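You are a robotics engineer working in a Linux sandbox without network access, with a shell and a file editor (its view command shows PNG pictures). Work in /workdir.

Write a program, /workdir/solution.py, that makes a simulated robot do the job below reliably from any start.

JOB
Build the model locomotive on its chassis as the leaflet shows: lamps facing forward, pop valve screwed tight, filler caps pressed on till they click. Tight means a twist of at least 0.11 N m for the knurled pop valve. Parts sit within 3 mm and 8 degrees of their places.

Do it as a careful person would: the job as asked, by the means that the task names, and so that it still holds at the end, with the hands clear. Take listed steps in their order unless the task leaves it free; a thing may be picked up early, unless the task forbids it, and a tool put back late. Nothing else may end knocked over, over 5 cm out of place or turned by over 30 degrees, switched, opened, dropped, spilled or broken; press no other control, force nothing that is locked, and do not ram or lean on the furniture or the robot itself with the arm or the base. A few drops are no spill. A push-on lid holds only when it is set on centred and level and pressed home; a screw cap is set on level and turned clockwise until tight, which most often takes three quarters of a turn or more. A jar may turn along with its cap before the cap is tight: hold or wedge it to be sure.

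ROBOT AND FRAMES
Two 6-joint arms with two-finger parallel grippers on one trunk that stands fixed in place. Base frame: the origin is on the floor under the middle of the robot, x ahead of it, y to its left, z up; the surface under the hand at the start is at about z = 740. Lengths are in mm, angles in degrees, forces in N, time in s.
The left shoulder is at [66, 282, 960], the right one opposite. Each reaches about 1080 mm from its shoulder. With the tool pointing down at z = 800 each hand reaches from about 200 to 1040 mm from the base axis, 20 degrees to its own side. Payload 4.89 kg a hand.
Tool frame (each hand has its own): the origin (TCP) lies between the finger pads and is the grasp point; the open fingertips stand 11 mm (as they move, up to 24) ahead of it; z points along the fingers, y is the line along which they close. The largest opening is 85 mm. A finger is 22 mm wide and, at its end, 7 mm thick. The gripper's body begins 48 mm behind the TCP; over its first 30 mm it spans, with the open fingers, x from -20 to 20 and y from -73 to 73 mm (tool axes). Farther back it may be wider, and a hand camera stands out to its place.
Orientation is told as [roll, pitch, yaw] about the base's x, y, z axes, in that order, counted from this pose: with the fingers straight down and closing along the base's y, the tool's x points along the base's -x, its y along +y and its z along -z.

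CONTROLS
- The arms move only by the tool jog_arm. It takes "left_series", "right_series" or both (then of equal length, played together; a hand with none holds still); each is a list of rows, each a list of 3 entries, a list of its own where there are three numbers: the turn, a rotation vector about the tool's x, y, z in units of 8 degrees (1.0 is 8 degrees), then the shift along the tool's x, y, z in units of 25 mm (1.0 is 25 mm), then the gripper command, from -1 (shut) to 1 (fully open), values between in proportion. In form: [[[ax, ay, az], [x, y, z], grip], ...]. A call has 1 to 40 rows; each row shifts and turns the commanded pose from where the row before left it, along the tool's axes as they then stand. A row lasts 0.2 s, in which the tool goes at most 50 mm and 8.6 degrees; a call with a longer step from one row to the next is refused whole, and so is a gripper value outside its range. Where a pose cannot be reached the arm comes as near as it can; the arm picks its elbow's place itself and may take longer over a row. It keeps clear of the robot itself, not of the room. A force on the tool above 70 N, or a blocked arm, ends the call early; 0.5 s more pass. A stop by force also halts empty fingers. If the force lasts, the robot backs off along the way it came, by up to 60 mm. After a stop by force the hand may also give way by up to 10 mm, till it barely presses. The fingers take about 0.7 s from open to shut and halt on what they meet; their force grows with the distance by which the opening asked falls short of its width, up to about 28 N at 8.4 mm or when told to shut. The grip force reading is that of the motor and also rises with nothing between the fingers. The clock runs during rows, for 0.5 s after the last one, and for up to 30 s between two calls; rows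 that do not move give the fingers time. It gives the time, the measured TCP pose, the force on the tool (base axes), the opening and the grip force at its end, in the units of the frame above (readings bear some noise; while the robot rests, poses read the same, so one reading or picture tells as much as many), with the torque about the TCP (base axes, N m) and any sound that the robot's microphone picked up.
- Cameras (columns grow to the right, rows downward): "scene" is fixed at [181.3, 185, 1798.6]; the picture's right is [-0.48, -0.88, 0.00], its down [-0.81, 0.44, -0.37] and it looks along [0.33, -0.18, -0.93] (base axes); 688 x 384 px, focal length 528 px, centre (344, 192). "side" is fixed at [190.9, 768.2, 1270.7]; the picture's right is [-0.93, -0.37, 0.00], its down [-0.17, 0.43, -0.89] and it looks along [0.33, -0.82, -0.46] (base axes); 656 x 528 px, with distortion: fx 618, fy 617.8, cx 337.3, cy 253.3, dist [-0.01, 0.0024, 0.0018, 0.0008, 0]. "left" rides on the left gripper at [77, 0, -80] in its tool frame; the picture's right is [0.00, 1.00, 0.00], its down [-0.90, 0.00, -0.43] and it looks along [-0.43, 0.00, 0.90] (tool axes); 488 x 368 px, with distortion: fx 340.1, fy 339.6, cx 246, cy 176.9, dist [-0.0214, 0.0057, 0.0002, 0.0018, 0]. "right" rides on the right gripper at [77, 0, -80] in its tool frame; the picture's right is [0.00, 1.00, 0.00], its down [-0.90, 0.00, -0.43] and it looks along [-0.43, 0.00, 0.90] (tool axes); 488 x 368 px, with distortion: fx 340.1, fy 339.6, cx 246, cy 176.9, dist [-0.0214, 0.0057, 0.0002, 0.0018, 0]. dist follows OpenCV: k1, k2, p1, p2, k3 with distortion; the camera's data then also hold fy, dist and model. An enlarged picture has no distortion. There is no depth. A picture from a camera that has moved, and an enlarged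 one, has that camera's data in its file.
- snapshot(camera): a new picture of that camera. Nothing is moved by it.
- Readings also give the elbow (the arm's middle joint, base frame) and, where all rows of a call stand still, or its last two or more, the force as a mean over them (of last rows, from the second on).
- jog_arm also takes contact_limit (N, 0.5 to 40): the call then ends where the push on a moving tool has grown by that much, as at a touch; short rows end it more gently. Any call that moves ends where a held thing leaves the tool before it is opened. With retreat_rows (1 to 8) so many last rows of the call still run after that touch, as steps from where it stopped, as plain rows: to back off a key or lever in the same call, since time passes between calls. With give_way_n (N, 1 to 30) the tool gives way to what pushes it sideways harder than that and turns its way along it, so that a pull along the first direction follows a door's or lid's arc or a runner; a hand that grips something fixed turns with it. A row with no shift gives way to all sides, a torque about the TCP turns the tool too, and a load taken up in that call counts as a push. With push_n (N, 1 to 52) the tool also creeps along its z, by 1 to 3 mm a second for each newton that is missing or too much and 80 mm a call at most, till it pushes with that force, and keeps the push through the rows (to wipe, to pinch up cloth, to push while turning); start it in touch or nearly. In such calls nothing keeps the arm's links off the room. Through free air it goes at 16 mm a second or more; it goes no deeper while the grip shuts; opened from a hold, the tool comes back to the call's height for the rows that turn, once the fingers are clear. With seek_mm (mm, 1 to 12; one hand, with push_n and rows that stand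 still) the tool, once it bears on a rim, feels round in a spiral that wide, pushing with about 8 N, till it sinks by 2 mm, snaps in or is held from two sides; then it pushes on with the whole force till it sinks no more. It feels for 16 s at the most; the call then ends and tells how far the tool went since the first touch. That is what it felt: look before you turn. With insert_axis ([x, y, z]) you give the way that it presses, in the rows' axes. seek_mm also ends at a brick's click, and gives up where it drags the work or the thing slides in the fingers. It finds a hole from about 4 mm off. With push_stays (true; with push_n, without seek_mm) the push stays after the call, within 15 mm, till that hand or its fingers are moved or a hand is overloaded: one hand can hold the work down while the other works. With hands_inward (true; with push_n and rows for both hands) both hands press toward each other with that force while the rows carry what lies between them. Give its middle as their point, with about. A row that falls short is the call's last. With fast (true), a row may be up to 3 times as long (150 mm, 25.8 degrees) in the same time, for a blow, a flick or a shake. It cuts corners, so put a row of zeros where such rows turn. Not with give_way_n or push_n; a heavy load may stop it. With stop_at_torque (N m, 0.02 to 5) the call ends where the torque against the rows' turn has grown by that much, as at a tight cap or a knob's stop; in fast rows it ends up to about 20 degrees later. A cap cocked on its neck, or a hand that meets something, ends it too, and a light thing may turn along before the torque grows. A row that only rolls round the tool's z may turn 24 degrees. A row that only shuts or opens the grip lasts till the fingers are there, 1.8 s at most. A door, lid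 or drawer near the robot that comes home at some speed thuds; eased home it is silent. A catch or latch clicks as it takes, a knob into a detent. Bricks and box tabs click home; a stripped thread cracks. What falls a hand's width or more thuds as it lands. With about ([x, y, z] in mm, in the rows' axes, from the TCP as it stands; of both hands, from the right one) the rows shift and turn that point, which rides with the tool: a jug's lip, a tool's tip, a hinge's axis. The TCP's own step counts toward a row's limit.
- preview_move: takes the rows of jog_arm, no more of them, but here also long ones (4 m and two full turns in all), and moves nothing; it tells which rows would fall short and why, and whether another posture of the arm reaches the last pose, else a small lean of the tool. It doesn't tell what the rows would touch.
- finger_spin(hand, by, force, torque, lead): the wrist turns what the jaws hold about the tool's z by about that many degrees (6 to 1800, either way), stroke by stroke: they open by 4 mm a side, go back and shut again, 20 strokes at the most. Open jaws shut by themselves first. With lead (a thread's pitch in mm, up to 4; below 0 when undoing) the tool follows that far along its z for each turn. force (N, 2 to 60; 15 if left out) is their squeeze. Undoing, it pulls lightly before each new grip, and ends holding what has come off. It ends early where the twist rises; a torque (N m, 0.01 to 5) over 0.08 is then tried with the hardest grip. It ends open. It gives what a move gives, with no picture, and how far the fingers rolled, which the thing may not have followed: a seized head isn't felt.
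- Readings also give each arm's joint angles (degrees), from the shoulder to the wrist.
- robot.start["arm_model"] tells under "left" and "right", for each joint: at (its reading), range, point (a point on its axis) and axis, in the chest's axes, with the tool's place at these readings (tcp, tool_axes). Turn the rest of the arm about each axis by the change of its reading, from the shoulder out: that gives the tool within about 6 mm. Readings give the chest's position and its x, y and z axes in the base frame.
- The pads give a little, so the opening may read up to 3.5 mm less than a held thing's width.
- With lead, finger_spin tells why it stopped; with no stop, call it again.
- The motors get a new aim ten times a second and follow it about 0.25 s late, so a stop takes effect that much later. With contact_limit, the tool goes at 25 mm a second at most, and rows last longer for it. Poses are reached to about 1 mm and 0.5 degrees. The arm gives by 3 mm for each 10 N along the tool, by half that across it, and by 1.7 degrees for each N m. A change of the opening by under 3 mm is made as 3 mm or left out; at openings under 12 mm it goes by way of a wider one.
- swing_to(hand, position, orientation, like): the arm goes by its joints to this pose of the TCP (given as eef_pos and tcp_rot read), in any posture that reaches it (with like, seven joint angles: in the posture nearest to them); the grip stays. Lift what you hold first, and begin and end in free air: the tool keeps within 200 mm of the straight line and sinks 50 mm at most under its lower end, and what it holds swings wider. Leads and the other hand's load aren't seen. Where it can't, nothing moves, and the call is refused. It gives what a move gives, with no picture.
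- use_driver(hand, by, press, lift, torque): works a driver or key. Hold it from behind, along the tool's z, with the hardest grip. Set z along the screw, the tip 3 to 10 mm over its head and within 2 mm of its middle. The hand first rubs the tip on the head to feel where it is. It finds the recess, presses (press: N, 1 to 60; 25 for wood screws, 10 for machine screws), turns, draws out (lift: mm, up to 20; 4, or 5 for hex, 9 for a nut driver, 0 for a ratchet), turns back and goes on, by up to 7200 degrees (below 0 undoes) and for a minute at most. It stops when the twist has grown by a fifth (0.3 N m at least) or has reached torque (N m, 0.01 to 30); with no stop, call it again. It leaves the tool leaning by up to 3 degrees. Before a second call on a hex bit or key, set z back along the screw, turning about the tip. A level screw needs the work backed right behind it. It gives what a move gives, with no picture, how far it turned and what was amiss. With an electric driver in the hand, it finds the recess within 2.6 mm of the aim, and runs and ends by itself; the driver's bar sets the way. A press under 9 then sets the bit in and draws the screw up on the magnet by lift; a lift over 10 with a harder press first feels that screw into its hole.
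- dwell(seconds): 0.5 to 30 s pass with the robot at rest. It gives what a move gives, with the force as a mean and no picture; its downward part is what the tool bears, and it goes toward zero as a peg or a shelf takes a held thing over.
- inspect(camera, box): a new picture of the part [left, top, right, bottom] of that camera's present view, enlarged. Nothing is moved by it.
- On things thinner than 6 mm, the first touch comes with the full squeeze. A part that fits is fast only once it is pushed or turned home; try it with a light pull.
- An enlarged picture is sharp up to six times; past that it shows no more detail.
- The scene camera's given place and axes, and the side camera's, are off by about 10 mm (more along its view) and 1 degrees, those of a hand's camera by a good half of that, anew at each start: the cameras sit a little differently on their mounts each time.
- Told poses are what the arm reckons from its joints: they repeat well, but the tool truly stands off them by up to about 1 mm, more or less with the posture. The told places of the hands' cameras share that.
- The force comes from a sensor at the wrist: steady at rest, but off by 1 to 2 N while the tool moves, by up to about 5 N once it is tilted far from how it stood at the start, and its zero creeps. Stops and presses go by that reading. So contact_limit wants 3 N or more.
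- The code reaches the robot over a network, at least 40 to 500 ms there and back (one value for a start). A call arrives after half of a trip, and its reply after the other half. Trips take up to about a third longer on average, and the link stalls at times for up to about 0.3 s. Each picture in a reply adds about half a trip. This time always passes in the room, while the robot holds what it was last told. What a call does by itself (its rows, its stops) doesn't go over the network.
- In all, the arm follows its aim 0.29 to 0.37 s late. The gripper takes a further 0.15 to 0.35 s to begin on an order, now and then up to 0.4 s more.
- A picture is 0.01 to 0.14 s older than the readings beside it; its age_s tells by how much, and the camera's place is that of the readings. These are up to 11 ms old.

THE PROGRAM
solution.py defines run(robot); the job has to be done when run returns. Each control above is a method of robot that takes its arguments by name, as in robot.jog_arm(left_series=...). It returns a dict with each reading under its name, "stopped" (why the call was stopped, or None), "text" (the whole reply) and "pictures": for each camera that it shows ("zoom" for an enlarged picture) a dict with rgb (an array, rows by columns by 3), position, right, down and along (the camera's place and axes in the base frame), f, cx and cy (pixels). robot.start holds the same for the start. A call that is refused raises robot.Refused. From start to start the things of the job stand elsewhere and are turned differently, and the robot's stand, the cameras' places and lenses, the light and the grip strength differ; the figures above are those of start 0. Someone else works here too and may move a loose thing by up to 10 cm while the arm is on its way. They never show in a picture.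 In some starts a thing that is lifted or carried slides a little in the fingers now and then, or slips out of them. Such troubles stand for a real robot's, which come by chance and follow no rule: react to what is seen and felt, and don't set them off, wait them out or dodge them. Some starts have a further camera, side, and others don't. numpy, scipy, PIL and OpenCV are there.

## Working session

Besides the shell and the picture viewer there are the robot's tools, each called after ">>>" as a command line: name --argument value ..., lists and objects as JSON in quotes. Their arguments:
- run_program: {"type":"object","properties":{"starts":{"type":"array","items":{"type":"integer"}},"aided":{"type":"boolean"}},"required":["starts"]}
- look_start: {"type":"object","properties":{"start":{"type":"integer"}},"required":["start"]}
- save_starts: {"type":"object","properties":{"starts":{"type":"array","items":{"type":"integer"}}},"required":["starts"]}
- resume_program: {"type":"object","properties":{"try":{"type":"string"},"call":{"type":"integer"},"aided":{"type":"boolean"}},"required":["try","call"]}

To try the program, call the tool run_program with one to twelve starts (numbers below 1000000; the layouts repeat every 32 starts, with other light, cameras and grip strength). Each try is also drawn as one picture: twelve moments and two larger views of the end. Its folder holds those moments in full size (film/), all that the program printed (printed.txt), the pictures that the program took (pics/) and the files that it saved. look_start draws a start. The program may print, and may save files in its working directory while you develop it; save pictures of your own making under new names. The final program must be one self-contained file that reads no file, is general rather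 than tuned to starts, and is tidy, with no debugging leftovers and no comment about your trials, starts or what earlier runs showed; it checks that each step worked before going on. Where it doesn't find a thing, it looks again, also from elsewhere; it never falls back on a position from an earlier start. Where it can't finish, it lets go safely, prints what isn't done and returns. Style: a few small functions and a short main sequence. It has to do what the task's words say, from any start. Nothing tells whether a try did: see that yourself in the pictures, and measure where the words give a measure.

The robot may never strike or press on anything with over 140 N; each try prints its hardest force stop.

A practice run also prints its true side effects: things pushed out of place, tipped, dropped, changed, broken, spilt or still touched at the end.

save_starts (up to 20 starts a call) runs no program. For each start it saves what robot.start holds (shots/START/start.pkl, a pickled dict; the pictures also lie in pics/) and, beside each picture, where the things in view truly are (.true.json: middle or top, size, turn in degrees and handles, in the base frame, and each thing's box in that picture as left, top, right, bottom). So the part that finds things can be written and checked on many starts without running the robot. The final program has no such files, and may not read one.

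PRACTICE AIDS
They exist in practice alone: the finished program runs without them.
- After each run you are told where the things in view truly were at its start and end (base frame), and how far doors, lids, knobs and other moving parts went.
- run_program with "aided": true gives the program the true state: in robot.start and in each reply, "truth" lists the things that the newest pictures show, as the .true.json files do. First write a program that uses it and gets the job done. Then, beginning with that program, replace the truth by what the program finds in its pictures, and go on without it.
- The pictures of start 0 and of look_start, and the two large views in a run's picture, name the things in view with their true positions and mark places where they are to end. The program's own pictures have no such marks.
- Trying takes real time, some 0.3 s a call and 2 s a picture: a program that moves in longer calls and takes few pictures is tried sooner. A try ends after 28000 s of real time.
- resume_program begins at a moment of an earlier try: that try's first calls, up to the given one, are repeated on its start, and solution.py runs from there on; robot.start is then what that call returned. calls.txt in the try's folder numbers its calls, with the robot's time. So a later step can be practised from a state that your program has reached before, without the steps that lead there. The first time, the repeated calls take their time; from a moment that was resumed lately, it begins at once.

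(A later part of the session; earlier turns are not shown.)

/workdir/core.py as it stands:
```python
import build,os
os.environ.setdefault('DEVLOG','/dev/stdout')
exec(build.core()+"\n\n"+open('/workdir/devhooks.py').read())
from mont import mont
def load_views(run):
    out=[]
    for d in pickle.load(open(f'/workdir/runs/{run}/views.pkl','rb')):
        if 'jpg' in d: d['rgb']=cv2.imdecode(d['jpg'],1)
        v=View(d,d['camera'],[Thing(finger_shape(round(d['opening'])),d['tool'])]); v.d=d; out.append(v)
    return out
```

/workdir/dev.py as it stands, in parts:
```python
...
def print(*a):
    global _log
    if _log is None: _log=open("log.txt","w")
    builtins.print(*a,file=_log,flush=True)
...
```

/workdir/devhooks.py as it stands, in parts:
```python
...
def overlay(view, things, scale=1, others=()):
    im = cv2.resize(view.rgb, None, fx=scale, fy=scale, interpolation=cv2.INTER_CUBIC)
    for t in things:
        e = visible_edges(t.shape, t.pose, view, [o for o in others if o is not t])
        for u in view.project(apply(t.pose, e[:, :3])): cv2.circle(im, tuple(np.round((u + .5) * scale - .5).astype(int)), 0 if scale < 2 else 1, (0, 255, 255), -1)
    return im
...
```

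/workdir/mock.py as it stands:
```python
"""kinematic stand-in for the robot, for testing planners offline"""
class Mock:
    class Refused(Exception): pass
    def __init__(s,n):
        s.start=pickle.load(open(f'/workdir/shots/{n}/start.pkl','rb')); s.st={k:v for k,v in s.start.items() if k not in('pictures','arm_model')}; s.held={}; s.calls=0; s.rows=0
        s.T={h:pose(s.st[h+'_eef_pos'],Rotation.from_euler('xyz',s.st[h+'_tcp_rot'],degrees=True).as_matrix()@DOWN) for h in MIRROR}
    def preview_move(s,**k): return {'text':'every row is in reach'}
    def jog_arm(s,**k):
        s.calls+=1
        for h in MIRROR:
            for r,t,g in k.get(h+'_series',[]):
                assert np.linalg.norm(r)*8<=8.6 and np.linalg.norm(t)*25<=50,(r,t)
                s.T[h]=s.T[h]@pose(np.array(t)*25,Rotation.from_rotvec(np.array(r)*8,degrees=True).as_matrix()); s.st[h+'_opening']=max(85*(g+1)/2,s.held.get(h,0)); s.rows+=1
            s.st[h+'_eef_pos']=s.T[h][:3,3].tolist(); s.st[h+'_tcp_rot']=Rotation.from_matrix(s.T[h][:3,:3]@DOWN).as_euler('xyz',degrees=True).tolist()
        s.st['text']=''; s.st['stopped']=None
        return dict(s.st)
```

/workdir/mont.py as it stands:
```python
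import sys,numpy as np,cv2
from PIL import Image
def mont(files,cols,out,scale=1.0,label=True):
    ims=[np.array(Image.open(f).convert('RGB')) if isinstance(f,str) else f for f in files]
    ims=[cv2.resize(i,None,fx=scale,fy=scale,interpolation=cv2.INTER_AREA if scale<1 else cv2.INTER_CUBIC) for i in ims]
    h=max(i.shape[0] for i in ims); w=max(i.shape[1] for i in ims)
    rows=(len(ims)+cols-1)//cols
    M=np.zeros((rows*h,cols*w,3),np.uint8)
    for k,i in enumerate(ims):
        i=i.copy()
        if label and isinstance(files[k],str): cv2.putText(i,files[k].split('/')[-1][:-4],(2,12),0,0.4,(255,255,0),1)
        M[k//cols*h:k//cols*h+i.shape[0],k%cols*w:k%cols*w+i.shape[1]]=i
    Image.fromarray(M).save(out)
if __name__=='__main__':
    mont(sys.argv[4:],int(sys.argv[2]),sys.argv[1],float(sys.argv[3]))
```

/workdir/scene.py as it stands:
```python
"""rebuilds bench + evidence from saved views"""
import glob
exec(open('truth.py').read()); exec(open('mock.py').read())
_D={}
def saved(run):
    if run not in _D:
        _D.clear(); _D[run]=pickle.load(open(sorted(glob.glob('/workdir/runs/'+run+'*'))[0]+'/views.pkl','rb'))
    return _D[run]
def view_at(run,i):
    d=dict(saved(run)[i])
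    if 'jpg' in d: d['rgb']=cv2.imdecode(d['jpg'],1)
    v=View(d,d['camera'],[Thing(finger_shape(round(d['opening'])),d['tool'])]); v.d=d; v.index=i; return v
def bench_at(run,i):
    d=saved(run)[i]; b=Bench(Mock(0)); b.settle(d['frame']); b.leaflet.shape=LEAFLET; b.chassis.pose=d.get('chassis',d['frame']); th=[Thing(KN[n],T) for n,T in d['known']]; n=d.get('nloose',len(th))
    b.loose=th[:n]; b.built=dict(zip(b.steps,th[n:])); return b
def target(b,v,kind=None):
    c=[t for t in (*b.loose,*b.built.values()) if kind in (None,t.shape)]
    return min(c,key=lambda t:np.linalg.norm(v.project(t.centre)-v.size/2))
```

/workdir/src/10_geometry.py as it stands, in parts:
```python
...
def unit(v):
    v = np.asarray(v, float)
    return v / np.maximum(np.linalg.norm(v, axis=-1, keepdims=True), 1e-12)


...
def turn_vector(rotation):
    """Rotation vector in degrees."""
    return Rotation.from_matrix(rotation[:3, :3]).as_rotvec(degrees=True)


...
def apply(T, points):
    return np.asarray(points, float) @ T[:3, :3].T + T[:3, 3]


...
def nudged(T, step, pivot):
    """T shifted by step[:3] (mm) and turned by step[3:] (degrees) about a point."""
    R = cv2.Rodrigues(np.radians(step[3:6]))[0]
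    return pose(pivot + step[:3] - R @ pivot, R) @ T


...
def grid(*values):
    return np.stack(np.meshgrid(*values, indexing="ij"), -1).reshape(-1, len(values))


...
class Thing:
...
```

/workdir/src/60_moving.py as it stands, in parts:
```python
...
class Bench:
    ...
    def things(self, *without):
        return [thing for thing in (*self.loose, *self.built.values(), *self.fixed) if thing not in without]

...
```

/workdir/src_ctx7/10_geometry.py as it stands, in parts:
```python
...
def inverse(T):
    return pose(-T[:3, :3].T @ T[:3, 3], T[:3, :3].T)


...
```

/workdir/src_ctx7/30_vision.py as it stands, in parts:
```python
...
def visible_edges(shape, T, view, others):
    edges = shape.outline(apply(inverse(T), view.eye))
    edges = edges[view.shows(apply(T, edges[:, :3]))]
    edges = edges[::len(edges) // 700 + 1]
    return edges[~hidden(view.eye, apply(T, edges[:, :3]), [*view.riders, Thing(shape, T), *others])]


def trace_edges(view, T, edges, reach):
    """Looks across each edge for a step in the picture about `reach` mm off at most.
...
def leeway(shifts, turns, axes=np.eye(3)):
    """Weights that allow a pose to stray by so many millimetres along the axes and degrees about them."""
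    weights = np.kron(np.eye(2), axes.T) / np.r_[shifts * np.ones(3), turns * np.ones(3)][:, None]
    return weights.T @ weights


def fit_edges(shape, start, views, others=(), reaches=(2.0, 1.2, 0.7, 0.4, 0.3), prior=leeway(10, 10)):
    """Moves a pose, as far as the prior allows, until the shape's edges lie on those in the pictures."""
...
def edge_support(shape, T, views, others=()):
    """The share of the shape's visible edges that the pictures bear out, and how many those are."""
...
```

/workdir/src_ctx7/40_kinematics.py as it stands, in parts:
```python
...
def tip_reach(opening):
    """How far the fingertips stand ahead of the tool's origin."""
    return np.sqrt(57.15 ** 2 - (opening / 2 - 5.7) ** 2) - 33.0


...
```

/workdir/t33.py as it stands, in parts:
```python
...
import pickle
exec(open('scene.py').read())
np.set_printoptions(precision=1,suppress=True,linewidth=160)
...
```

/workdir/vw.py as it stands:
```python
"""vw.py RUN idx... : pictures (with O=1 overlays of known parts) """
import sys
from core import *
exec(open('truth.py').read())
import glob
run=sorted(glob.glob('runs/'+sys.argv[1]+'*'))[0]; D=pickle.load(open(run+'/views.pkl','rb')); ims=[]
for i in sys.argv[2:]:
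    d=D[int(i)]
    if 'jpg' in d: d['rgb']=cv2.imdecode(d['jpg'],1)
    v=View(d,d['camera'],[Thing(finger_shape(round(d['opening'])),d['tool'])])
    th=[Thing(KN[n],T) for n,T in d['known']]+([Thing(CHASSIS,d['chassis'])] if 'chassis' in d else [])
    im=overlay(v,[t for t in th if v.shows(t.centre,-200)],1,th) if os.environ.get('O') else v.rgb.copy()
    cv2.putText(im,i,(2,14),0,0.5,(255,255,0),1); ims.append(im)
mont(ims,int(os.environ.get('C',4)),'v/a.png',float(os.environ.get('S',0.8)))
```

```bash
cd /workdir && export OMP_NUM_THREADS=1 OPENBLAS_NUM_THREADS=1 DEVLOG=/tmp/x.log; cat > t34.py <<'E'
import sys,time
import core; from core import *
import pickle
exec(open('scene.py').read())
np.set_printoptions(precision=2,suppress=True,linewidth=160)
def telling(shape,T,view,others,axis,reach):
    edges=visible_edges(shape,T,view,others)
    if len(edges)<6: return 0
    _,normals,trust,offsets,spread=trace_edges(view,T,edges,reach)
    w=normals[:,1]**2+0.03
    return (w*np.sqrt(trust)*np.exp(-0.5*(offsets/spread)**2)).sum()/(w.sum()+2)
ims=[]
for a in sys.argv[1:]:
    run,i=a.split(':'); i=int(i)
    v=view_at(run,i); b=bench_at(run,i); d=v.d
    part=min([t for t in b.loose if t.shape.name==d['held']],key=lambda t:np.linalg.norm(t.centre-d['tool'][:3,3]))
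    others=[t for t in b.things(part) if np.linalg.norm(t.centre-part.centre)<0]
    axes=d['tool'][:3,:3]
    sinking, pads = unit(axes[2, 1] * axes[:, 1] - Z), apply(d['tool'], (tip_reach(d['opening']) - 6) * Z)
    t0=time.time()
    G=grid(np.arange(-2,11,1.0),np.arange(-30,31,1.5))
    Ts=[nudged(part.pose,np.r_[w*sinking,an*axes[:,1]],pads) for w,an in G]
    s=np.array([telling(part.shape,T,v,others,axes[:,1],0.5) for T in Ts])
    prior = leeway([4, 0.15, 0.7], [0.7, 8, 0.7], np.c_[sinking, axes[:, 1], np.cross(sinking, axes[:, 1])])
    res=[]
    for k in np.argsort(-s)[:12]:
        T=fit_edges(part.shape,Ts[k],[v],others,(1.0,0.6,0.4,0.3),prior)
        res.append((telling(part.shape,T,v,others,axes[:,1],0.25),k,T))
    res.sort(key=lambda r:-r[0])
    print(a,d['held'],'t',round(time.time()-t0,1),'as held',round(telling(part.shape,part.pose,v,others,axes[:,1],0.25),2))
    for sc,k,T in res[:4]:
        M=T@inverse(part.pose); print('   ',round(sc,2),G[k],round(s[k],2),'pads',(apply(M,pads)-pads)@np.c_[sinking, np.cross(sinking, axes[:, 1])],'turn',(turn_vector(M)@axes)[1].round(1),'all',round(edge_support(part.shape,T,[v],others)[0],2))
    im=overlay(v,[Thing(part.shape,res[0][2])],2); ims.append(im[:,250:-250])
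mont(ims,4,'v/a.png',0.8)
E
python3 t34.py 019_start5:177 019_start5:179 019_start5:181 019_start5:183 019_start5:208 019_start5:212 019_start5:214 019_start5:216
```

```text
019_start5:177 coal bunker t 1.5 as held 0.09
    0.45 [  0.  -13.5] 0.44 pads [-0.84  0.1 ] turn -13.1 all 0.52
    0.42 [  4.  -13.5] 0.47 pads [ 3.6  -0.24] turn -14.1 all 0.51
    0.42 [  5.  -13.5] 0.46 pads [ 4.37 -0.1 ] turn -13.8 all 0.52
    0.4 [ -1.  -13.5] 0.48 pads [-2.05  0.25] turn -12.7 all 0.52
019_start5:179 coal bunker t 1.5 as held 0.23
    0.47 [  0. -18.] 0.45 pads [-0.47 -0.2 ] turn -18.7 all 0.6
    0.44 [  1. -18.] 0.47 pads [ 0.29 -0.08] turn -18.3 all 0.59
    0.44 [ 10. -12.] 0.46 pads [9.25 0.28] turn -11.3 all 0.5
    0.44 [  8. -12.] 0.5 pads [ 7.45 -0.05] turn -12.1 all 0.54
019_start5:181 coal bunker t 1.0 as held 0.17
    0.34 [ 5.  -7.5] 0.39 pads [4.53 0.19] turn -7.0 all 0.49
    0.34 [ 4.  -7.5] 0.41 pads [3.44 0.17] turn -7.0 all 0.45
    0.33 [-2.  -7.5] 0.39 pads [-2.76 -0.  ] turn -7.4 all 0.59
    0.31 [ 1.  -7.5] 0.38 pads [0.55 0.08] turn -7.3 all 0.47
019_start5:183 coal bunker t 0.9 as held 0.14
    0.6 [  9.  -10.5] 0.5 pads [ 8.58 -0.23] turn -11.1 all 0.68
    0.57 [ 10.  -10.5] 0.55 pads [ 9.48 -0.17] turn -10.9 all 0.66
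    0.56 [  7. -12.] 0.55 pads [ 6.82 -0.06] turn -12.0 all 0.7
    0.55 [  5. -12.] 0.5 pads [ 5.19 -0.17] turn -12.3 all 0.67
019_start5:208 cab front t 1.9 as held 0.2
    0.68 [-1. -3.] 0.68 pads [-1.07 -0.58] turn 0.3 all 0.62
    0.67 [-1.  -1.5] 0.68 pads [-1.25 -0.43] turn 1.2 all 0.61
    0.66 [-1.  -4.5] 0.61 pads [-1.01 -0.75] turn -0.2 all 0.63
    0.66 [-1.  0.] 0.61 pads [-1.34 -0.27] turn 1.5 all 0.61
019_start5:212 cab front t 1.0 as held 0.2
    0.56 [ 5. 30.] 0.48 pads [5.77 0.06] turn 30.1 all 0.38
    0.53 [ 6.  28.5] 0.47 pads [6.23 0.78] turn 29.9 all 0.38
    0.52 [ 6. 30.] 0.61 pads [ 5.81 -0.01] turn 29.9 all 0.37
    0.44 [ -2. -12.] 0.45 pads [-1.88  0.25] turn -11.4 all 0.44
019_start5:214 cab front t 1.9 as held 0.23
    0.58 [ -2.  -10.5] 0.39 pads [-2.97  0.91] turn -8.7 all 0.63
    0.53 [ 7. 18.] 0.43 pads [7.98 0.12] turn 18.2 all 0.48
    0.48 [-1.  -4.5] 0.46 pads [-0.87 -0.19] turn -4.8 all 0.62
    0.42 [  2.  -13.5] 0.38 pads [1.26 0.31] turn -12.9 all 0.56
019_start5:216 cab front t 2.1 as held 0.22
    0.77 [-1. 15.] 0.49 pads [-0.54 -0.46] turn 14.2 all 0.4
    0.74 [ 0. 15.] 0.54 pads [-0.54 -0.45] turn 14.2 all 0.36
    0.6 [ 8. 18.] 0.44 pads [ 7.19 -0.24] turn 17.6 all 0.41
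    0.49 [ 9.  19.5] 0.51 pads [9.25 0.22] turn 19.9 all 0.32
```

View /workdir/v/a.png

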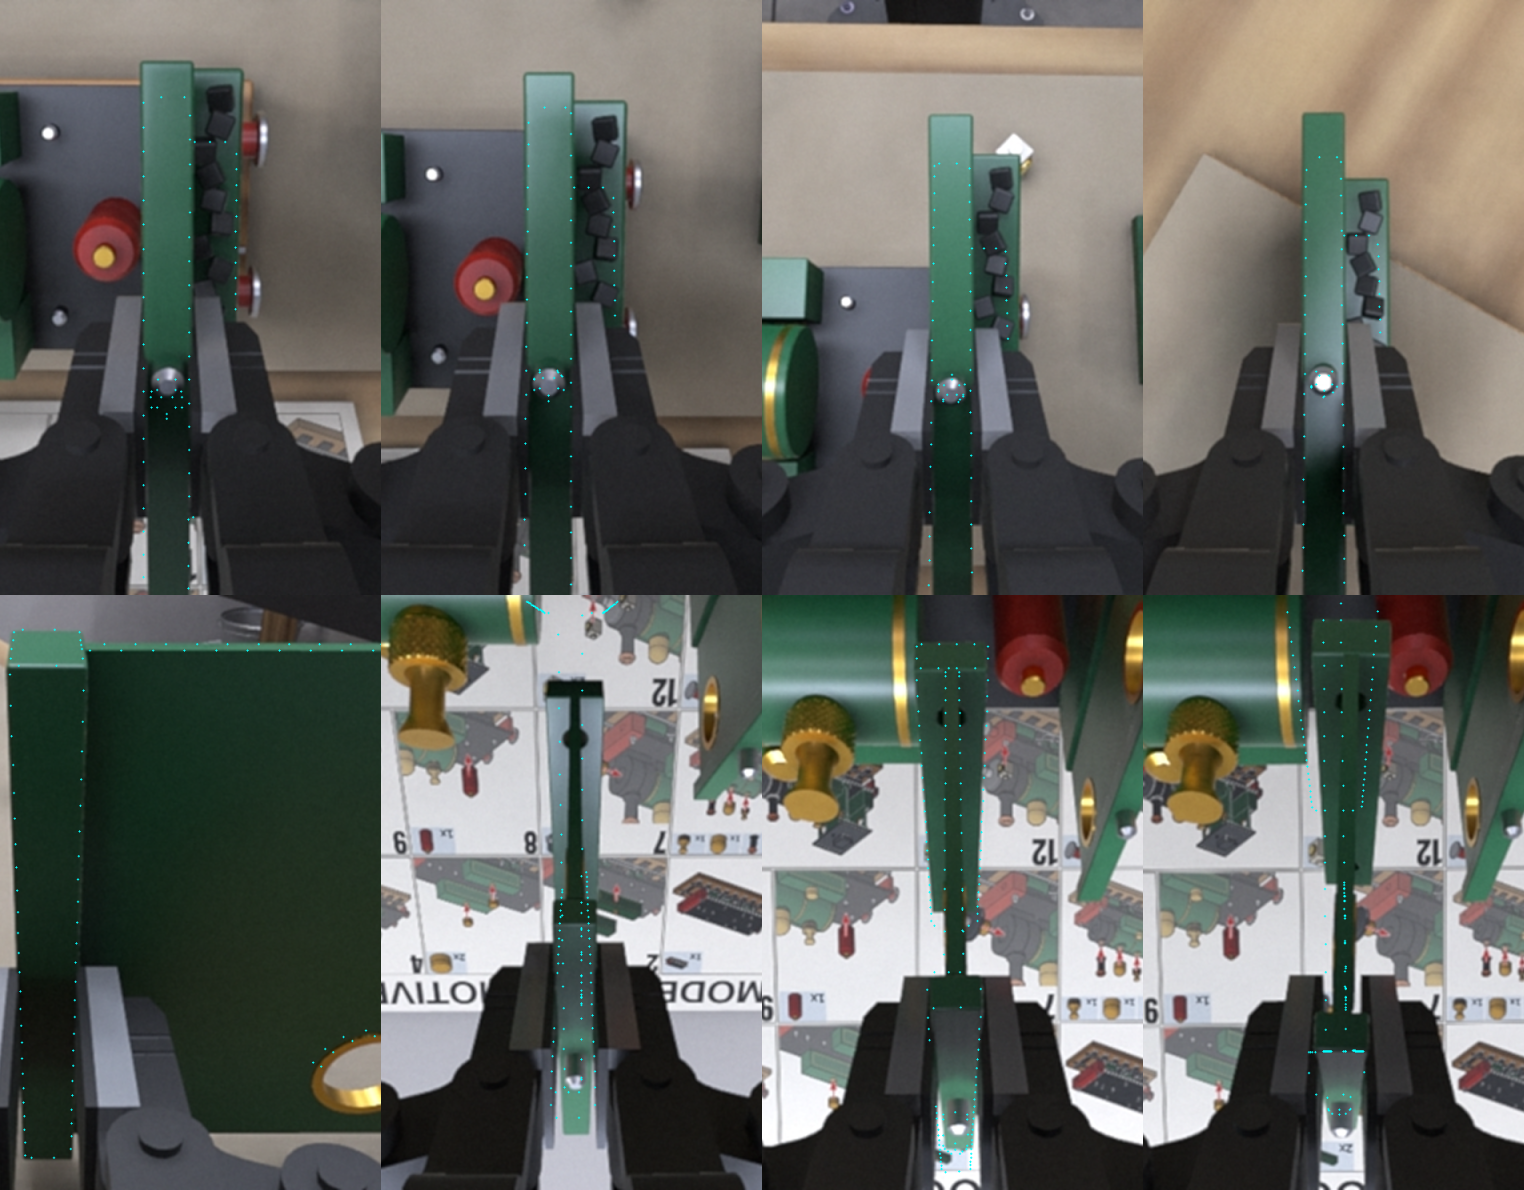

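```bash
cd /workdir && cat src/35_colours.py
```

```text
# ---------------------------------------------------------------- finding parts by their colours
# A shade is (brightness, red over green, green over blue) in logarithms, counted from the mat's.

PALETTE = [(MAT, (0, 0, 0), (0.11, 0.014, 0.016)), (MAT, (-0.35, 0, 0), (0.25, 0.02, 0.025)),
           (WOOD, (-0.05, 0.085, 0.1), (0.16, 0.025, 0.03)), (WOOD, (-0.5, 0.08, 0.11), (0.3, 0.04, 0.05)),
           (GREEN, (-0.55, -0.37, 0.15), (0.28, 0.11, 0.06)), (GREEN, (-0.1, -0.25, 0.02), (0.25, 0.07, 0.05)),
           (GREEN, (-0.9, -0.15, 0.1), (0.3, 0.08, 0.08)), (RED, (-0.3, 0.6, -0.06), (0.32, 0.16, 0.06)),
           (BRASS, (-0.3, 0.15, 0.52), (0.35, 0.07, 0.11)), (BRASS, (0.4, 0.05, 0.3), (0.2, 0.05, 0.13)),
           (COPPER, (-0.4, 0.38, 0.26), (0.4, 0.06, 0.06)), (WHITE, (0.38, -0.05, -0.07), (0.16, 0.02, 0.025)),
           (WHITE, (0, -0.035, -0.04), (0.25, 0.02, 0.025)), (BLACK, (-0.5, -0.08, -0.135), (0.25, 0.02, 0.025)),
           (BLACK, (-1.05, -0.05, -0.08), (0.3, 0.03, 0.04)), (SLATE, (-0.25, -0.1, -0.16), (0.3, 0.022, 0.028)),
           (STEEL, (-0.1, -0.07, -0.12), (0.5, 0.03, 0.04)), (STEEL, (-0.25, 0, 0), (0.35, 0.035, 0.045))]
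USUAL_SHADE = np.array([next(mean for c, mean, _ in PALETTE if c == colour) for colour in range(MOTLEY)] + [O])
SURE = 2.5                  # the most that one pixel can speak for or against a part


def shades_of(view):
    """The picture's shades at every second pixel."""
    return cv2.blur(view.tones, (3, 3))[::2, ::2] @ np.array([[1 / 3, 1, 0], [1 / 3, -1, 1], [1 / 3, 0, -1]], np.float32)


def likelihoods(shades):
    like = np.full((MOTLEY + 1, *shades.shape[:-1]), -99, np.float32)
    for colour, mean, spread in PALETTE:
        far = ((shades - np.float32(mean)) ** 2) @ np.float32(spread) ** -2
        like[colour] = np.maximum(like[colour], -3.5 * np.log1p(far / 4) - 0.3 * np.log(spread).sum())
    like[MOTLEY] = like.max(0)
    return like


class Evidence:
    """What a picture shows beyond the things that are known."""

    def __init__(self, view, things, cast=None):
        shades = shades_of(view)
        self.view, self.rows, self.columns = view, *shades.shape[:2]
        pixels = 2 * grid(range(self.rows), range(self.columns))[:, ::-1]
        self.rays = view.rays(pixels)
        self.depths, self.expected = np.full(len(pixels), 1e4), np.full(len(pixels), MOTLEY)
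        for thing in (*view.riders, *things):
            self.paint(thing)
        shades = shades.reshape(-1, 3)
        misses = (shades - USUAL_SHADE[self.expected])[np.isin(self.expected, (MAT, WOOD))]
        if cast is not None:
            misses = misses[np.linalg.norm((misses - cast)[:, 1:], axis=1) < 0.05]
        self.cast = np.median(misses, 0) if len(misses) > 1000 or cast is None else cast
        self.like = likelihoods(shades - np.float32(self.cast))
        self.add()

    def covered_by(self, thing):
        depths, colours = thing.hits(self.view.eye, self.rays)
        pixels = np.flatnonzero(depths < self.depths + 2)
        return pixels, depths[pixels], colours[pixels]

    def paint(self, thing):
        depths, colours = thing.hits(self.view.eye, self.rays)
        nearer = depths < self.depths
        self.depths[nearer], self.expected[nearer] = depths[nearer], colours[nearer]

    def add(self, *things):
        for thing in things:
            self.paint(thing)
        self.to_beat = np.maximum(self.like[self.expected, np.arange(len(self.rays))], self.like[MOTLEY] - SURE)

    def gains(self, colours, pixels):
        return np.maximum(self.like[colours, pixels] - self.to_beat[pixels], -SURE)


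def exact_gain(thing, evidence):
    """How much better the pictures are explained with the thing than without it, over what area and in how many."""
    gain, area, seen = 0.0, 0.0, 0.5
    for e in evidence:
        if e.view.shows(thing.centre, -thing.shape.radius * e.view.scale(thing.centre)):
            pixels, _, colours = e.covered_by(thing)
            size = (2 / e.view.scale(thing.centre)) ** 2
            gain, area = gain + size * e.gains(colours, pixels).sum(), area + size * len(pixels)
            seen += e.view.shows(apply(thing.pose, thing.shape.hull)).mean()
    return gain, area, seen


@lru_cache(maxsize=None)
def probes(kind):
    """Points and colours on the part, directions all round it, and the area that each point shows to each."""
    colours = kind.skin[:, 6].astype(int)
    chances = np.bincount(colours)[colours] ** -0.5
    chances = np.minimum(chances * 200 / chances.sum(), 1)
    picks = np.flatnonzero(np.diff(np.cumsum(np.r_[0, chances]) // 1))
    skin, heights, angles = kind.skin[picks], spaced(-1, 1, 0.01), np.arange(200) * 2.4
    sides = np.c_[np.sqrt(1 - heights ** 2)[:, None] * np.c_[np.cos(angles), np.sin(angles)], heights]
    seen = [~hidden(kind.centre + 400 * side, skin[:, :3], [Thing(kind, pose())]) for side in sides]
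    areas = np.maximum(sides @ skin[:, 3:6].T, 0) * seen / chances[picks]
    return skin[:, :3].astype(np.float32), colours[picks], sides, areas.astype(np.float32)


def quick_gains(kind, places, evidence):
    """The same gain, roughly, for a stack of poses."""
    skin, colours, sides, areas = probes(kind)
    centres = places[:, :3, :3] @ kind.centre + places[:, :3, 3]
    total, seen = np.zeros(len(places)), np.full(len(places), 0.5)
    for e in evidence:
        near = e.view.shows(centres, -kind.radius * e.view.scale(centres)[:, None])
        if near.any():
            local = (inverse(e.view.camera) @ places[near])[:, :3].astype(np.float32)
            points = local[:, :, :3] @ skin.T + local[:, :, 3:]
            u, v = (((e.view.middle[k] + e.view.f * points[:, k] / points[:, 2]) / 2 + 0.5).astype(int) for k in (0, 1))
            inside = (u >= 0) & (u < e.columns) & (v >= 0) & (v < e.rows)
            pixels = (v * e.columns + u) * inside
            shown = areas[(np.einsum("ni,nij->nj", e.view.eye - centres[near], places[near, :3, :3]) @ sides.T).argmax(1)]
            in_front = np.sum(points ** 2, 1) < (e.depths[pixels] + 3) ** 2
            total[near] += np.sum(shown * inside * in_front * e.gains(colours, pixels), 1)
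            seen[near] += inside.mean(1)
    return total / seen


def first_guesses(kind, colour, evidence, rng, count):
    """Resting poses at the places where the pictures show the colour unexplained."""
    spots, rays = [], []
    for e in evidence:
        marked = ((e.gains(colour, slice(None)) > 1) & (e.expected != MOTLEY)).astype(np.uint8)
        pixels = np.flatnonzero(cv2.erode(marked.reshape(e.rows, e.columns), np.ones((3, 3))))
        spots.append(e.view.eye + e.depths[pixels, None] * e.rays[pixels])
        rays.append(e.rays[pixels])
    spots, rays = np.vstack(spots), np.vstack(rays)
    if not len(spots):
        return np.zeros((0, 4, 4))
    _, cells, crowds = np.unique((spots[:, :2] // 30) @ [1, 1000], return_inverse=True, return_counts=True)
    picks = rng.choice(len(spots), count, p=crowds[cells] ** -0.5 / np.sum(crowds ** 0.5))
    rests = kind.rests[rng.integers(len(kind.rests), size=count)]
    heights = rests[:, 2, :3] @ kind.centre + rests[:, 2, 3]
    feet = spots[picks] + rays[picks] * (heights / np.minimum(rays[picks, 2], -0.3))[:, None] - heights[:, None] * Z
    return poses(feet, Rotation.from_rotvec(np.outer(rng.uniform(0, 2 * np.pi, count), Z)).as_matrix()) @ rests


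def distinct(kind, places, gains, count, apart):
    """The best of the poses that differ from one another, not all at one spot."""
    marks = ((places @ pose(kind.centre) @ kind.twins.mean(0))[:, :3] / [1.5, 1.5, 1.5, kind.radius]).reshape(-1, 12)
    merits, kept = gains - gains.min() * (gains.max() <= 0) + 1e-6, []
    while merits.max() > 0 and len(kept) < count:
        kept.append(merits.argmax())
        offsets = marks - marks[kept[-1]]
        merits[np.linalg.norm(offsets[:, 3::4], axis=1) < 1] *= 0.9
        merits[np.linalg.norm(offsets, axis=1) < apart] = 0
    return places[kept]


def climb(kind, places, evidence, floor, rng, spreads):
    """Improves each of the poses by trying others round it."""
    corners = kind.hull[::len(kind.hull) // 40 + 1]
    for spread in spreads:
        steps = rng.normal(size=(len(places), 40, 6)) * spread * [1, 1, 0.4, 0.6, 0.6, 1.3]
        steps[:, 0] = 0
        steps = (steps * (rng.random(steps.shape) < 0.6)).reshape(-1, 6)
        tried = np.repeat(places, 40, axis=0) @ pose(kind.centre)
        tried = poses(tried[:, :3, 3] + kind.radius * steps[:, :3],
                      Rotation.from_rotvec(steps[:, 3:]).as_matrix() @ tried[:, :3, :3]) @ pose(-kind.centre)
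        points = corners @ tried[:, :3, :3].transpose(0, 2, 1) + tried[:, None, :3, 3]
        tried[:, 2, 3] += np.maximum((floor(points) - points[..., 2]).max(1) - 1.5, 0)
        gains = quick_gains(kind, tried, evidence).reshape(-1, 40)
        places = tried.reshape(-1, 40, 4, 4)[np.arange(len(places)), gains.argmax(1)]
    return places, gains.max(1)


def refined(kind, places, evidence, floor, rng, count):
    """The few poses, starting from these, that explain the pictures best."""
    places = distinct(kind, places, quick_gains(kind, places, evidence), 20, 0.5)
    places = distinct(kind, *climb(kind, places, evidence, floor, rng, (0.22, 0.17, 0.13, 0.1)), 2 * count + 1, 0.4)
    return distinct(kind, *climb(kind, places, evidence, floor, rng, np.geomspace(0.1, 0.015, 9)), count, 0.3)


def spot_chassis(view, height):
    """Where the picture shows a plain deck with a red beam at about this height, and how clearly (up to 1)."""
    shades, rng = shades_of(view), np.random.default_rng(0)
    deck, beam = grid(spaced(-128, 106, 18), spaced(-56, 56, 18)), grid((108, 116), spaced(-54, 54, 12))
    rim = np.vstack([grid(spaced(-124, 122, 20), (-61, 61)), grid((-132, 130), spaced(-54, 54, 12))])

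    def placed(guesses):
        return poses(np.c_[guesses[:, :2], np.full(len(guesses), height)],
                     Rotation.from_rotvec(np.outer(guesses[:, 2], Z)).as_matrix())

    def clarity(guesses):
        T, found = placed(guesses), []
        for points in (deck, beam, rim):
            pixels = view.project(np.einsum("nij,kj->nki", T[:, :3, :2], points) + T[:, None, :3, 3])
            u, v = np.moveaxis(np.clip(pixels / 2 + 0.5, 0, np.array(shades.shape[1::-1]) - 1).astype(int), -1, 0)
            found.append(shades[v, u])
        deck_off, beam_off, rim_off = (part - np.median(found[0], 1, keepdims=True) for part in found)
        plain, outside = (1 / (1 + np.sum((off / [0.25, 0.05, 0.05]) ** 2, -1) ** 2) for off in (deck_off, rim_off))
        red, beyond = (np.clip((off[..., 1] - np.abs(off[..., 2])) / 0.35, 0, 1) for off in (beam_off, rim_off))
        return plain.mean(1) * red.mean(1) * (1 - 0.7 * (outside + beyond).mean(1))

    redness = shades[..., 1] - shades[..., 2]
    rays = view.rays(2 * np.argwhere(redness > np.median(redness) + 0.25)[:, ::-1])
    rays = rays[rays[:, 2] < -0.2]
    if not len(rays):
        return pose(), 0.0
    rays, yaws = rays[rng.integers(len(rays), size=12000)], rng.uniform(0, 2 * np.pi, 12000)
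    beams = view.eye + rays * ((height - view.eye[2]) / rays[:, 2:])
    guesses = np.c_[beams[:, :2] - 112 * np.c_[np.cos(yaws), np.sin(yaws)], yaws]
    for spread in (10, 6, 4, 2, 1, 0):
        guesses = np.repeat(guesses[np.argsort(-clarity(guesses))[:40]], 30, axis=0)
        guesses += spread * rng.normal(size=guesses.shape) * [1, 1, 0.008]
    return placed(guesses)[0], clarity(guesses[:1])[0]
```

```bash
cd /workdir && export OMP_NUM_THREADS=1 OPENBLAS_NUM_THREADS=1 DEVLOG=/tmp/x.log; for r in 018_start1 018_start3 018_start4 018_start13 019_start2 019_start5 019_start6 019_start7 019_start8 019_start9; do ./L $r | grep -E "plan |gripped|in hand|last look" | awk -v r=$r '/plan/{p=$0} /last look/{l=$4" "$5} /gripped/{g=$3" "$4; n=0; next} /in hand/{if(g~/bunker|front/ && n++==0) print r, g, "| last", l, "|", $4,$5, "|", substr(p,index(p," w "))}' | cut -c1-150; done; cat > t35.py <<'E'
import sys,time
import core; from core import *
import pickle
exec(open('scene.py').read())
ims=[]
for a in sys.argv[1:]:
    run,i=a.split(':'); i=int(i)
    v=view_at(run,i); b=bench_at(run,i); d=v.d
    part=min(b.loose,key=lambda t:np.linalg.norm(t.centre-d['tool'][:3,3]))
    im=overlay(v,[part],2); cv2.putText(im,a,(255,20),0,0.6,(255,255,0),1); ims.append(im[:,250:-250])
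mont(ims,4,'v/a.png',0.8)
E
python3 t35.py 018_start3:163 018_start3:164 018_start3:168 019_start5:176 019_start5:177 019_start5:211 019_start5:212
```

```text
018_start1 coal bunker | last 149 0.84 | 150 0.62 |  w 7.6 grip [7.2 0.05 87.16] leans [(10.0), (10.0)]
018_start1 cab front | last 156 0.85 | 157 0.67 |  w 7.6 grip [0. -0.05 87.16] leans [(10.0), (10.0)]
018_start3 coal bunker | last 163 0.77 | 164 0.48 |  w 7.6 grip [7.2 2.65 101.94] leans [(10.0), (10.0)]
018_start3 cab front | last 174 0.83 | 175 0.7 |  w 7.6 grip [0. -2.65 101.94] leans [(10.0), (10.0)]
018_start4 coal bunker | last 134 0.74 | 135 0.65 |  w 7.6 grip [7.2 2.65 101.94] leans [(10.0), (10.0)]
018_start4 cab front | last 141 0.78 | 142 0.79 |  w 7.6 grip [0. -2.65 101.94] leans [(10.0), (10.0)]
018_start13 coal bunker | last 179 0.79 | 180 0.72 |  w 7.6 grip [7.2 0.05 87.16] leans [(10.0), (10.0)]
018_start13 cab front | last 186 0.82 | 187 0.77 |  w 7.6 grip [0. -0.05 87.16] leans [(10.0), (10.0)]
019_start2 coal bunker | last 136 0.76 | 137 0.69 |  w 7.6 grip [7.2 0.05 87.16] leans [(10.0), (10.0)]
019_start2 cab front | last 143 0.8 | 144 0.5 |  w 7.6 grip [0. -0.05 87.16] leans [(10.0), (10.0)]
019_start5 coal bunker | last 176 0.61 | 177 0.31 |  w 7.6 grip [7.2 0.05 87.16] leans [(10.0), (10.0)]
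019_start5 coal bunker | last 192 0.72 | 193 0.68 |  w 7.6 grip [7.2 0.05 87.16] leans [(10.0), (10.0)]
019_start5 cab front | last 207 0.6 | 208 0.36 |  w 9.0 grip [28.17 6.45 4.5 ] leans [(10.0), (80.0)]
019_start5 cab front | last 211 0.85 | 212 0.37 |  w 7.6 grip [0. 32.97 88.02] leans [(30.0), (60.0)]
019_start6 coal bunker | last 204 0.85 | 205 0.63 |  w 7.6 grip [7.2 -0.05 87.16] leans [(10.0), (10.0)]
019_start6 cab front | last 211 0.78 | 212 0.58 |  w 7.6 grip [0. -1.09 93.07] leans [(10.0), (10.0)]
019_start7 coal bunker | last 140 0.69 | 141 0.66 |  w 7.6 grip [7.2 0.05 87.16] leans [(10.0), (10.0)]
019_start7 cab front | last 147 0.82 | 148 0.75 |  w 7.6 grip [0. -0.05 87.16] leans [(10.0), (10.0)]
019_start8 coal bunker | last 132 0.8 | 133 0.74 |  w 7.6 grip [7.2 2.65 101.94] leans [(10.0), (10.0)]
019_start8 cab front | last 139 0.8 | 140 0.7 |  w 7.6 grip [0. -2.65 101.94] leans [(10.0), (10.0)]
019_start9 coal bunker | last 132 0.81 | 133 0.72 |  w 7.6 grip [7.2 0.05 87.16] leans [(10.0), (10.0)]
019_start9 cab front | last 139 0.83 | 140 0.68 |  w 7.6 grip [0. -0.05 87.16] leans [(10.0), (10.0)]
```

View /workdir/v/a.png

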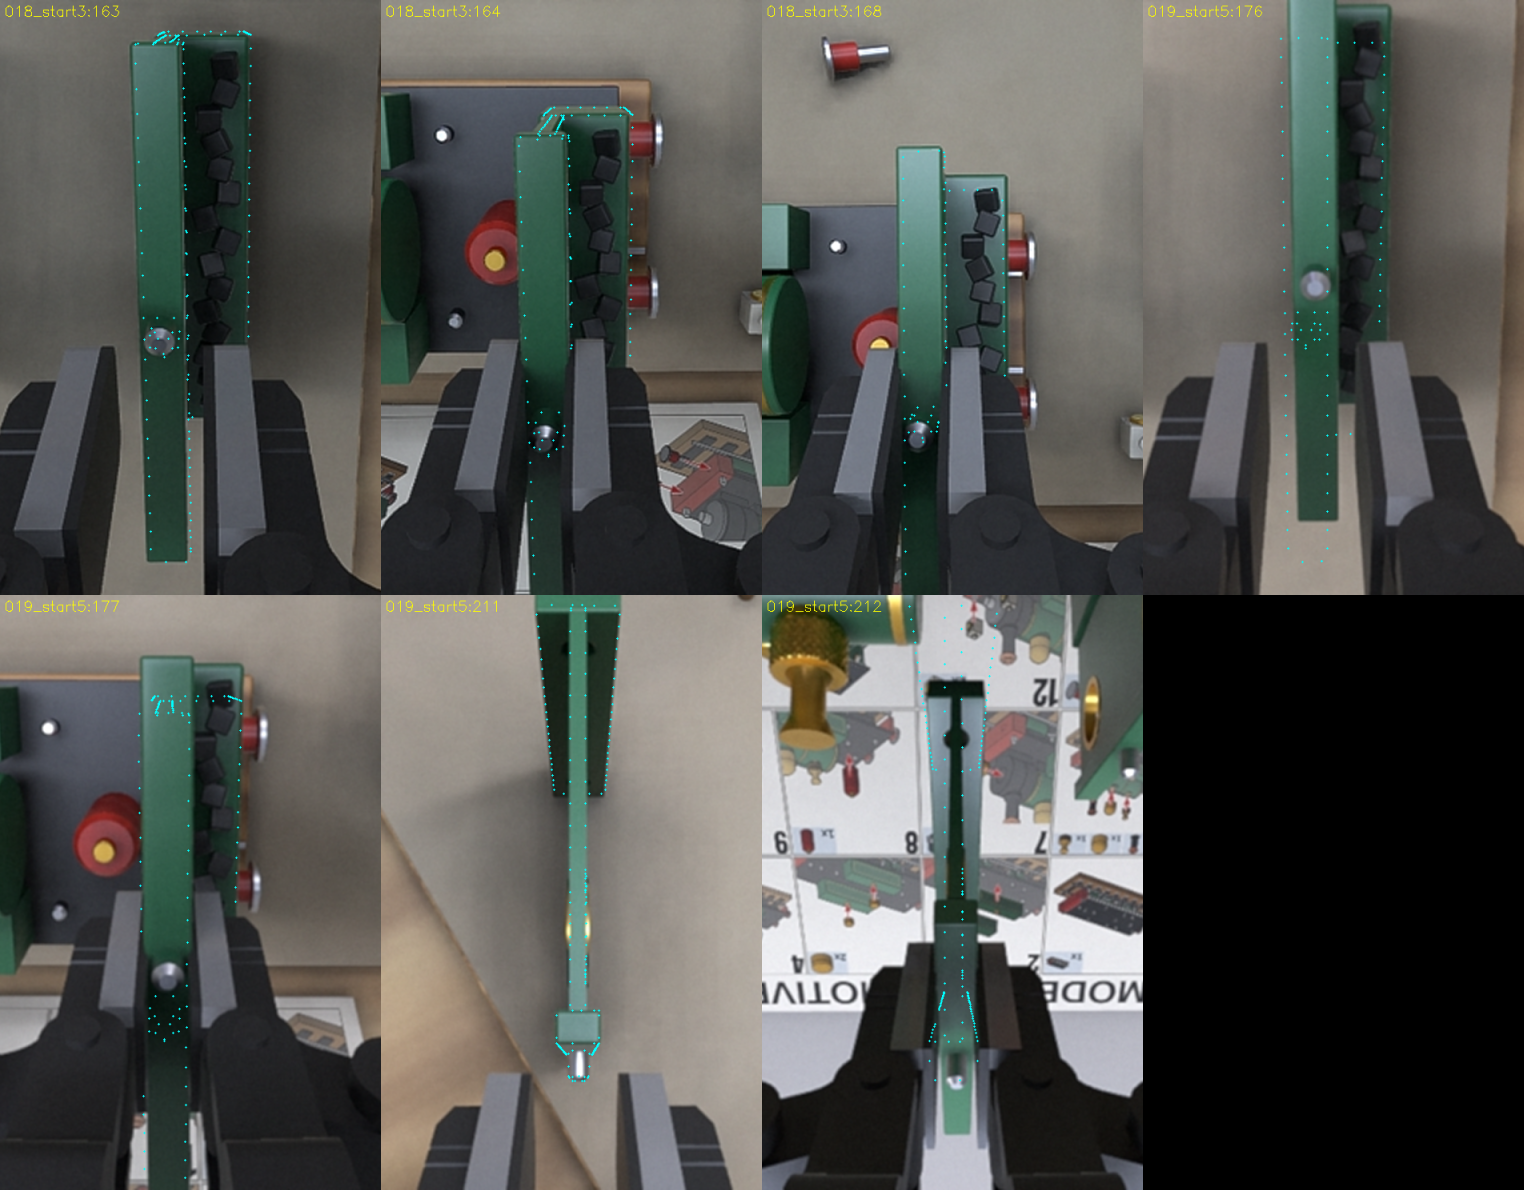

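```bash
cd /workdir && export OMP_NUM_THREADS=1 OPENBLAS_NUM_THREADS=1 DEVLOG=/tmp/x.log; ./L 019_start5 | grep -E "bunker|cab front" | head -30; S=1 C=3 O=1 python3 vw.py 019_start5 174 175 176 205 206 207
```

```text
165#90 survey 0.66 coal bunker 0.34 0.79 [-177. -181. -72. 4. 4. -89.]
175#90 survey 0.66 cab front 0.69 0.88 [-222. -47. -70. 0. -0. 180.]
295#90 survey 0.55 coal bunker 0.59 0.8 [-308. -47. -71. -0. 0. -1.]
1297#687 ===== coal bunker
1309#695 examined coal bunker left 175 0.68 0.72 0.0 [1.4 1.3 -1. 0.3 -0.5 -0. ]
1320#703 gripped coal bunker opening 7.8 of 7.6 miss [-0.72 -0.4 -0.72 -0.25 -0.32 -0.11] F [1.8 -0.4 0.2]
1322#705 weight coal bunker 2.34 [2. -0.9 -2.3]
1419#735 SETBACK the coal bunker would not go on 
1440#747 ===== coal bunker
1455#760 examined coal bunker left 187 0.1 -0.91 0.0 [0.4 2. -0.3 0.7 -0.4 -0.3]
1466#768 examined coal bunker right 189 0.78 0.76 0.0 [-0.8 -16.3 -12. 1. -0.4 -0.7]
1473#771 examined coal bunker right 190 0.73 0.78 0.0 [-0.5 -0.1 0. 0. 0.3 0.2]
1483#774 examined coal bunker right 191 0.68 0.78 0.0 [-0.1 0.1 -0. 0.1 0.1 0.1]
1492#783 gripped coal bunker opening 7.8 of 7.6 miss [0.03 0.65 0.71 -0.14 0.46 0.04] F [0.1 0.7 -0.2]
1493#785 weight coal bunker 2.34 [0.1 0.7 -2.7]
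1506#796 ===== coal bunker
1511#803 examined coal bunker right 196 0.71 0.59 0.0 [0.1 -0.4 -0.3 -0.2 -0.4 0. ]
1511#803 in place? coal bunker [-0.2 -0.25 -0.32] 0.44
1511#803 in place? coal bunker [-0.2 -0.25 -0.32] 0.44
1511#803 ===== cab front
1524#811 examined cab front left 198 0.71 0.8 0.0 [-1. -0.8 -1.2 0.3 0.2 0. ]
1533#816 SETBACK the cab front is no longer where it was 
1533#816 ===== cab front
1545#829 examined cab front left 203 0.41 0.8 0.0 [17.1 1.3 1.4 -121. -4.9 -129.6]
1551#832 examined cab front left 204 0.72 0.89 0.0 [12.6 0.6 7.9 -127.7 -4.6 -122.1]
1559#835 examined cab front left 205 0.68 0.87 0.0 [0.1 0.1 -0. 0.1 -0. -0.2]
1567#838 examined cab front left 206 0.63 0.86 0.0 [0.3 0.1 -0.2 0.1 -0.1 -0. ]
1570#838 setting down cab front 7.78 [0. 1. 0. 48.9] 4.34
1575#846 gripped cab front opening 9.9 of 9.0 miss [-0.43 -0.15 0.41 0.12 -0.3 -0.25] F [0.2 -1.1 0.1]
1577#848 weight cab front 1.13 [0.2 -0.8 -1.3]
```

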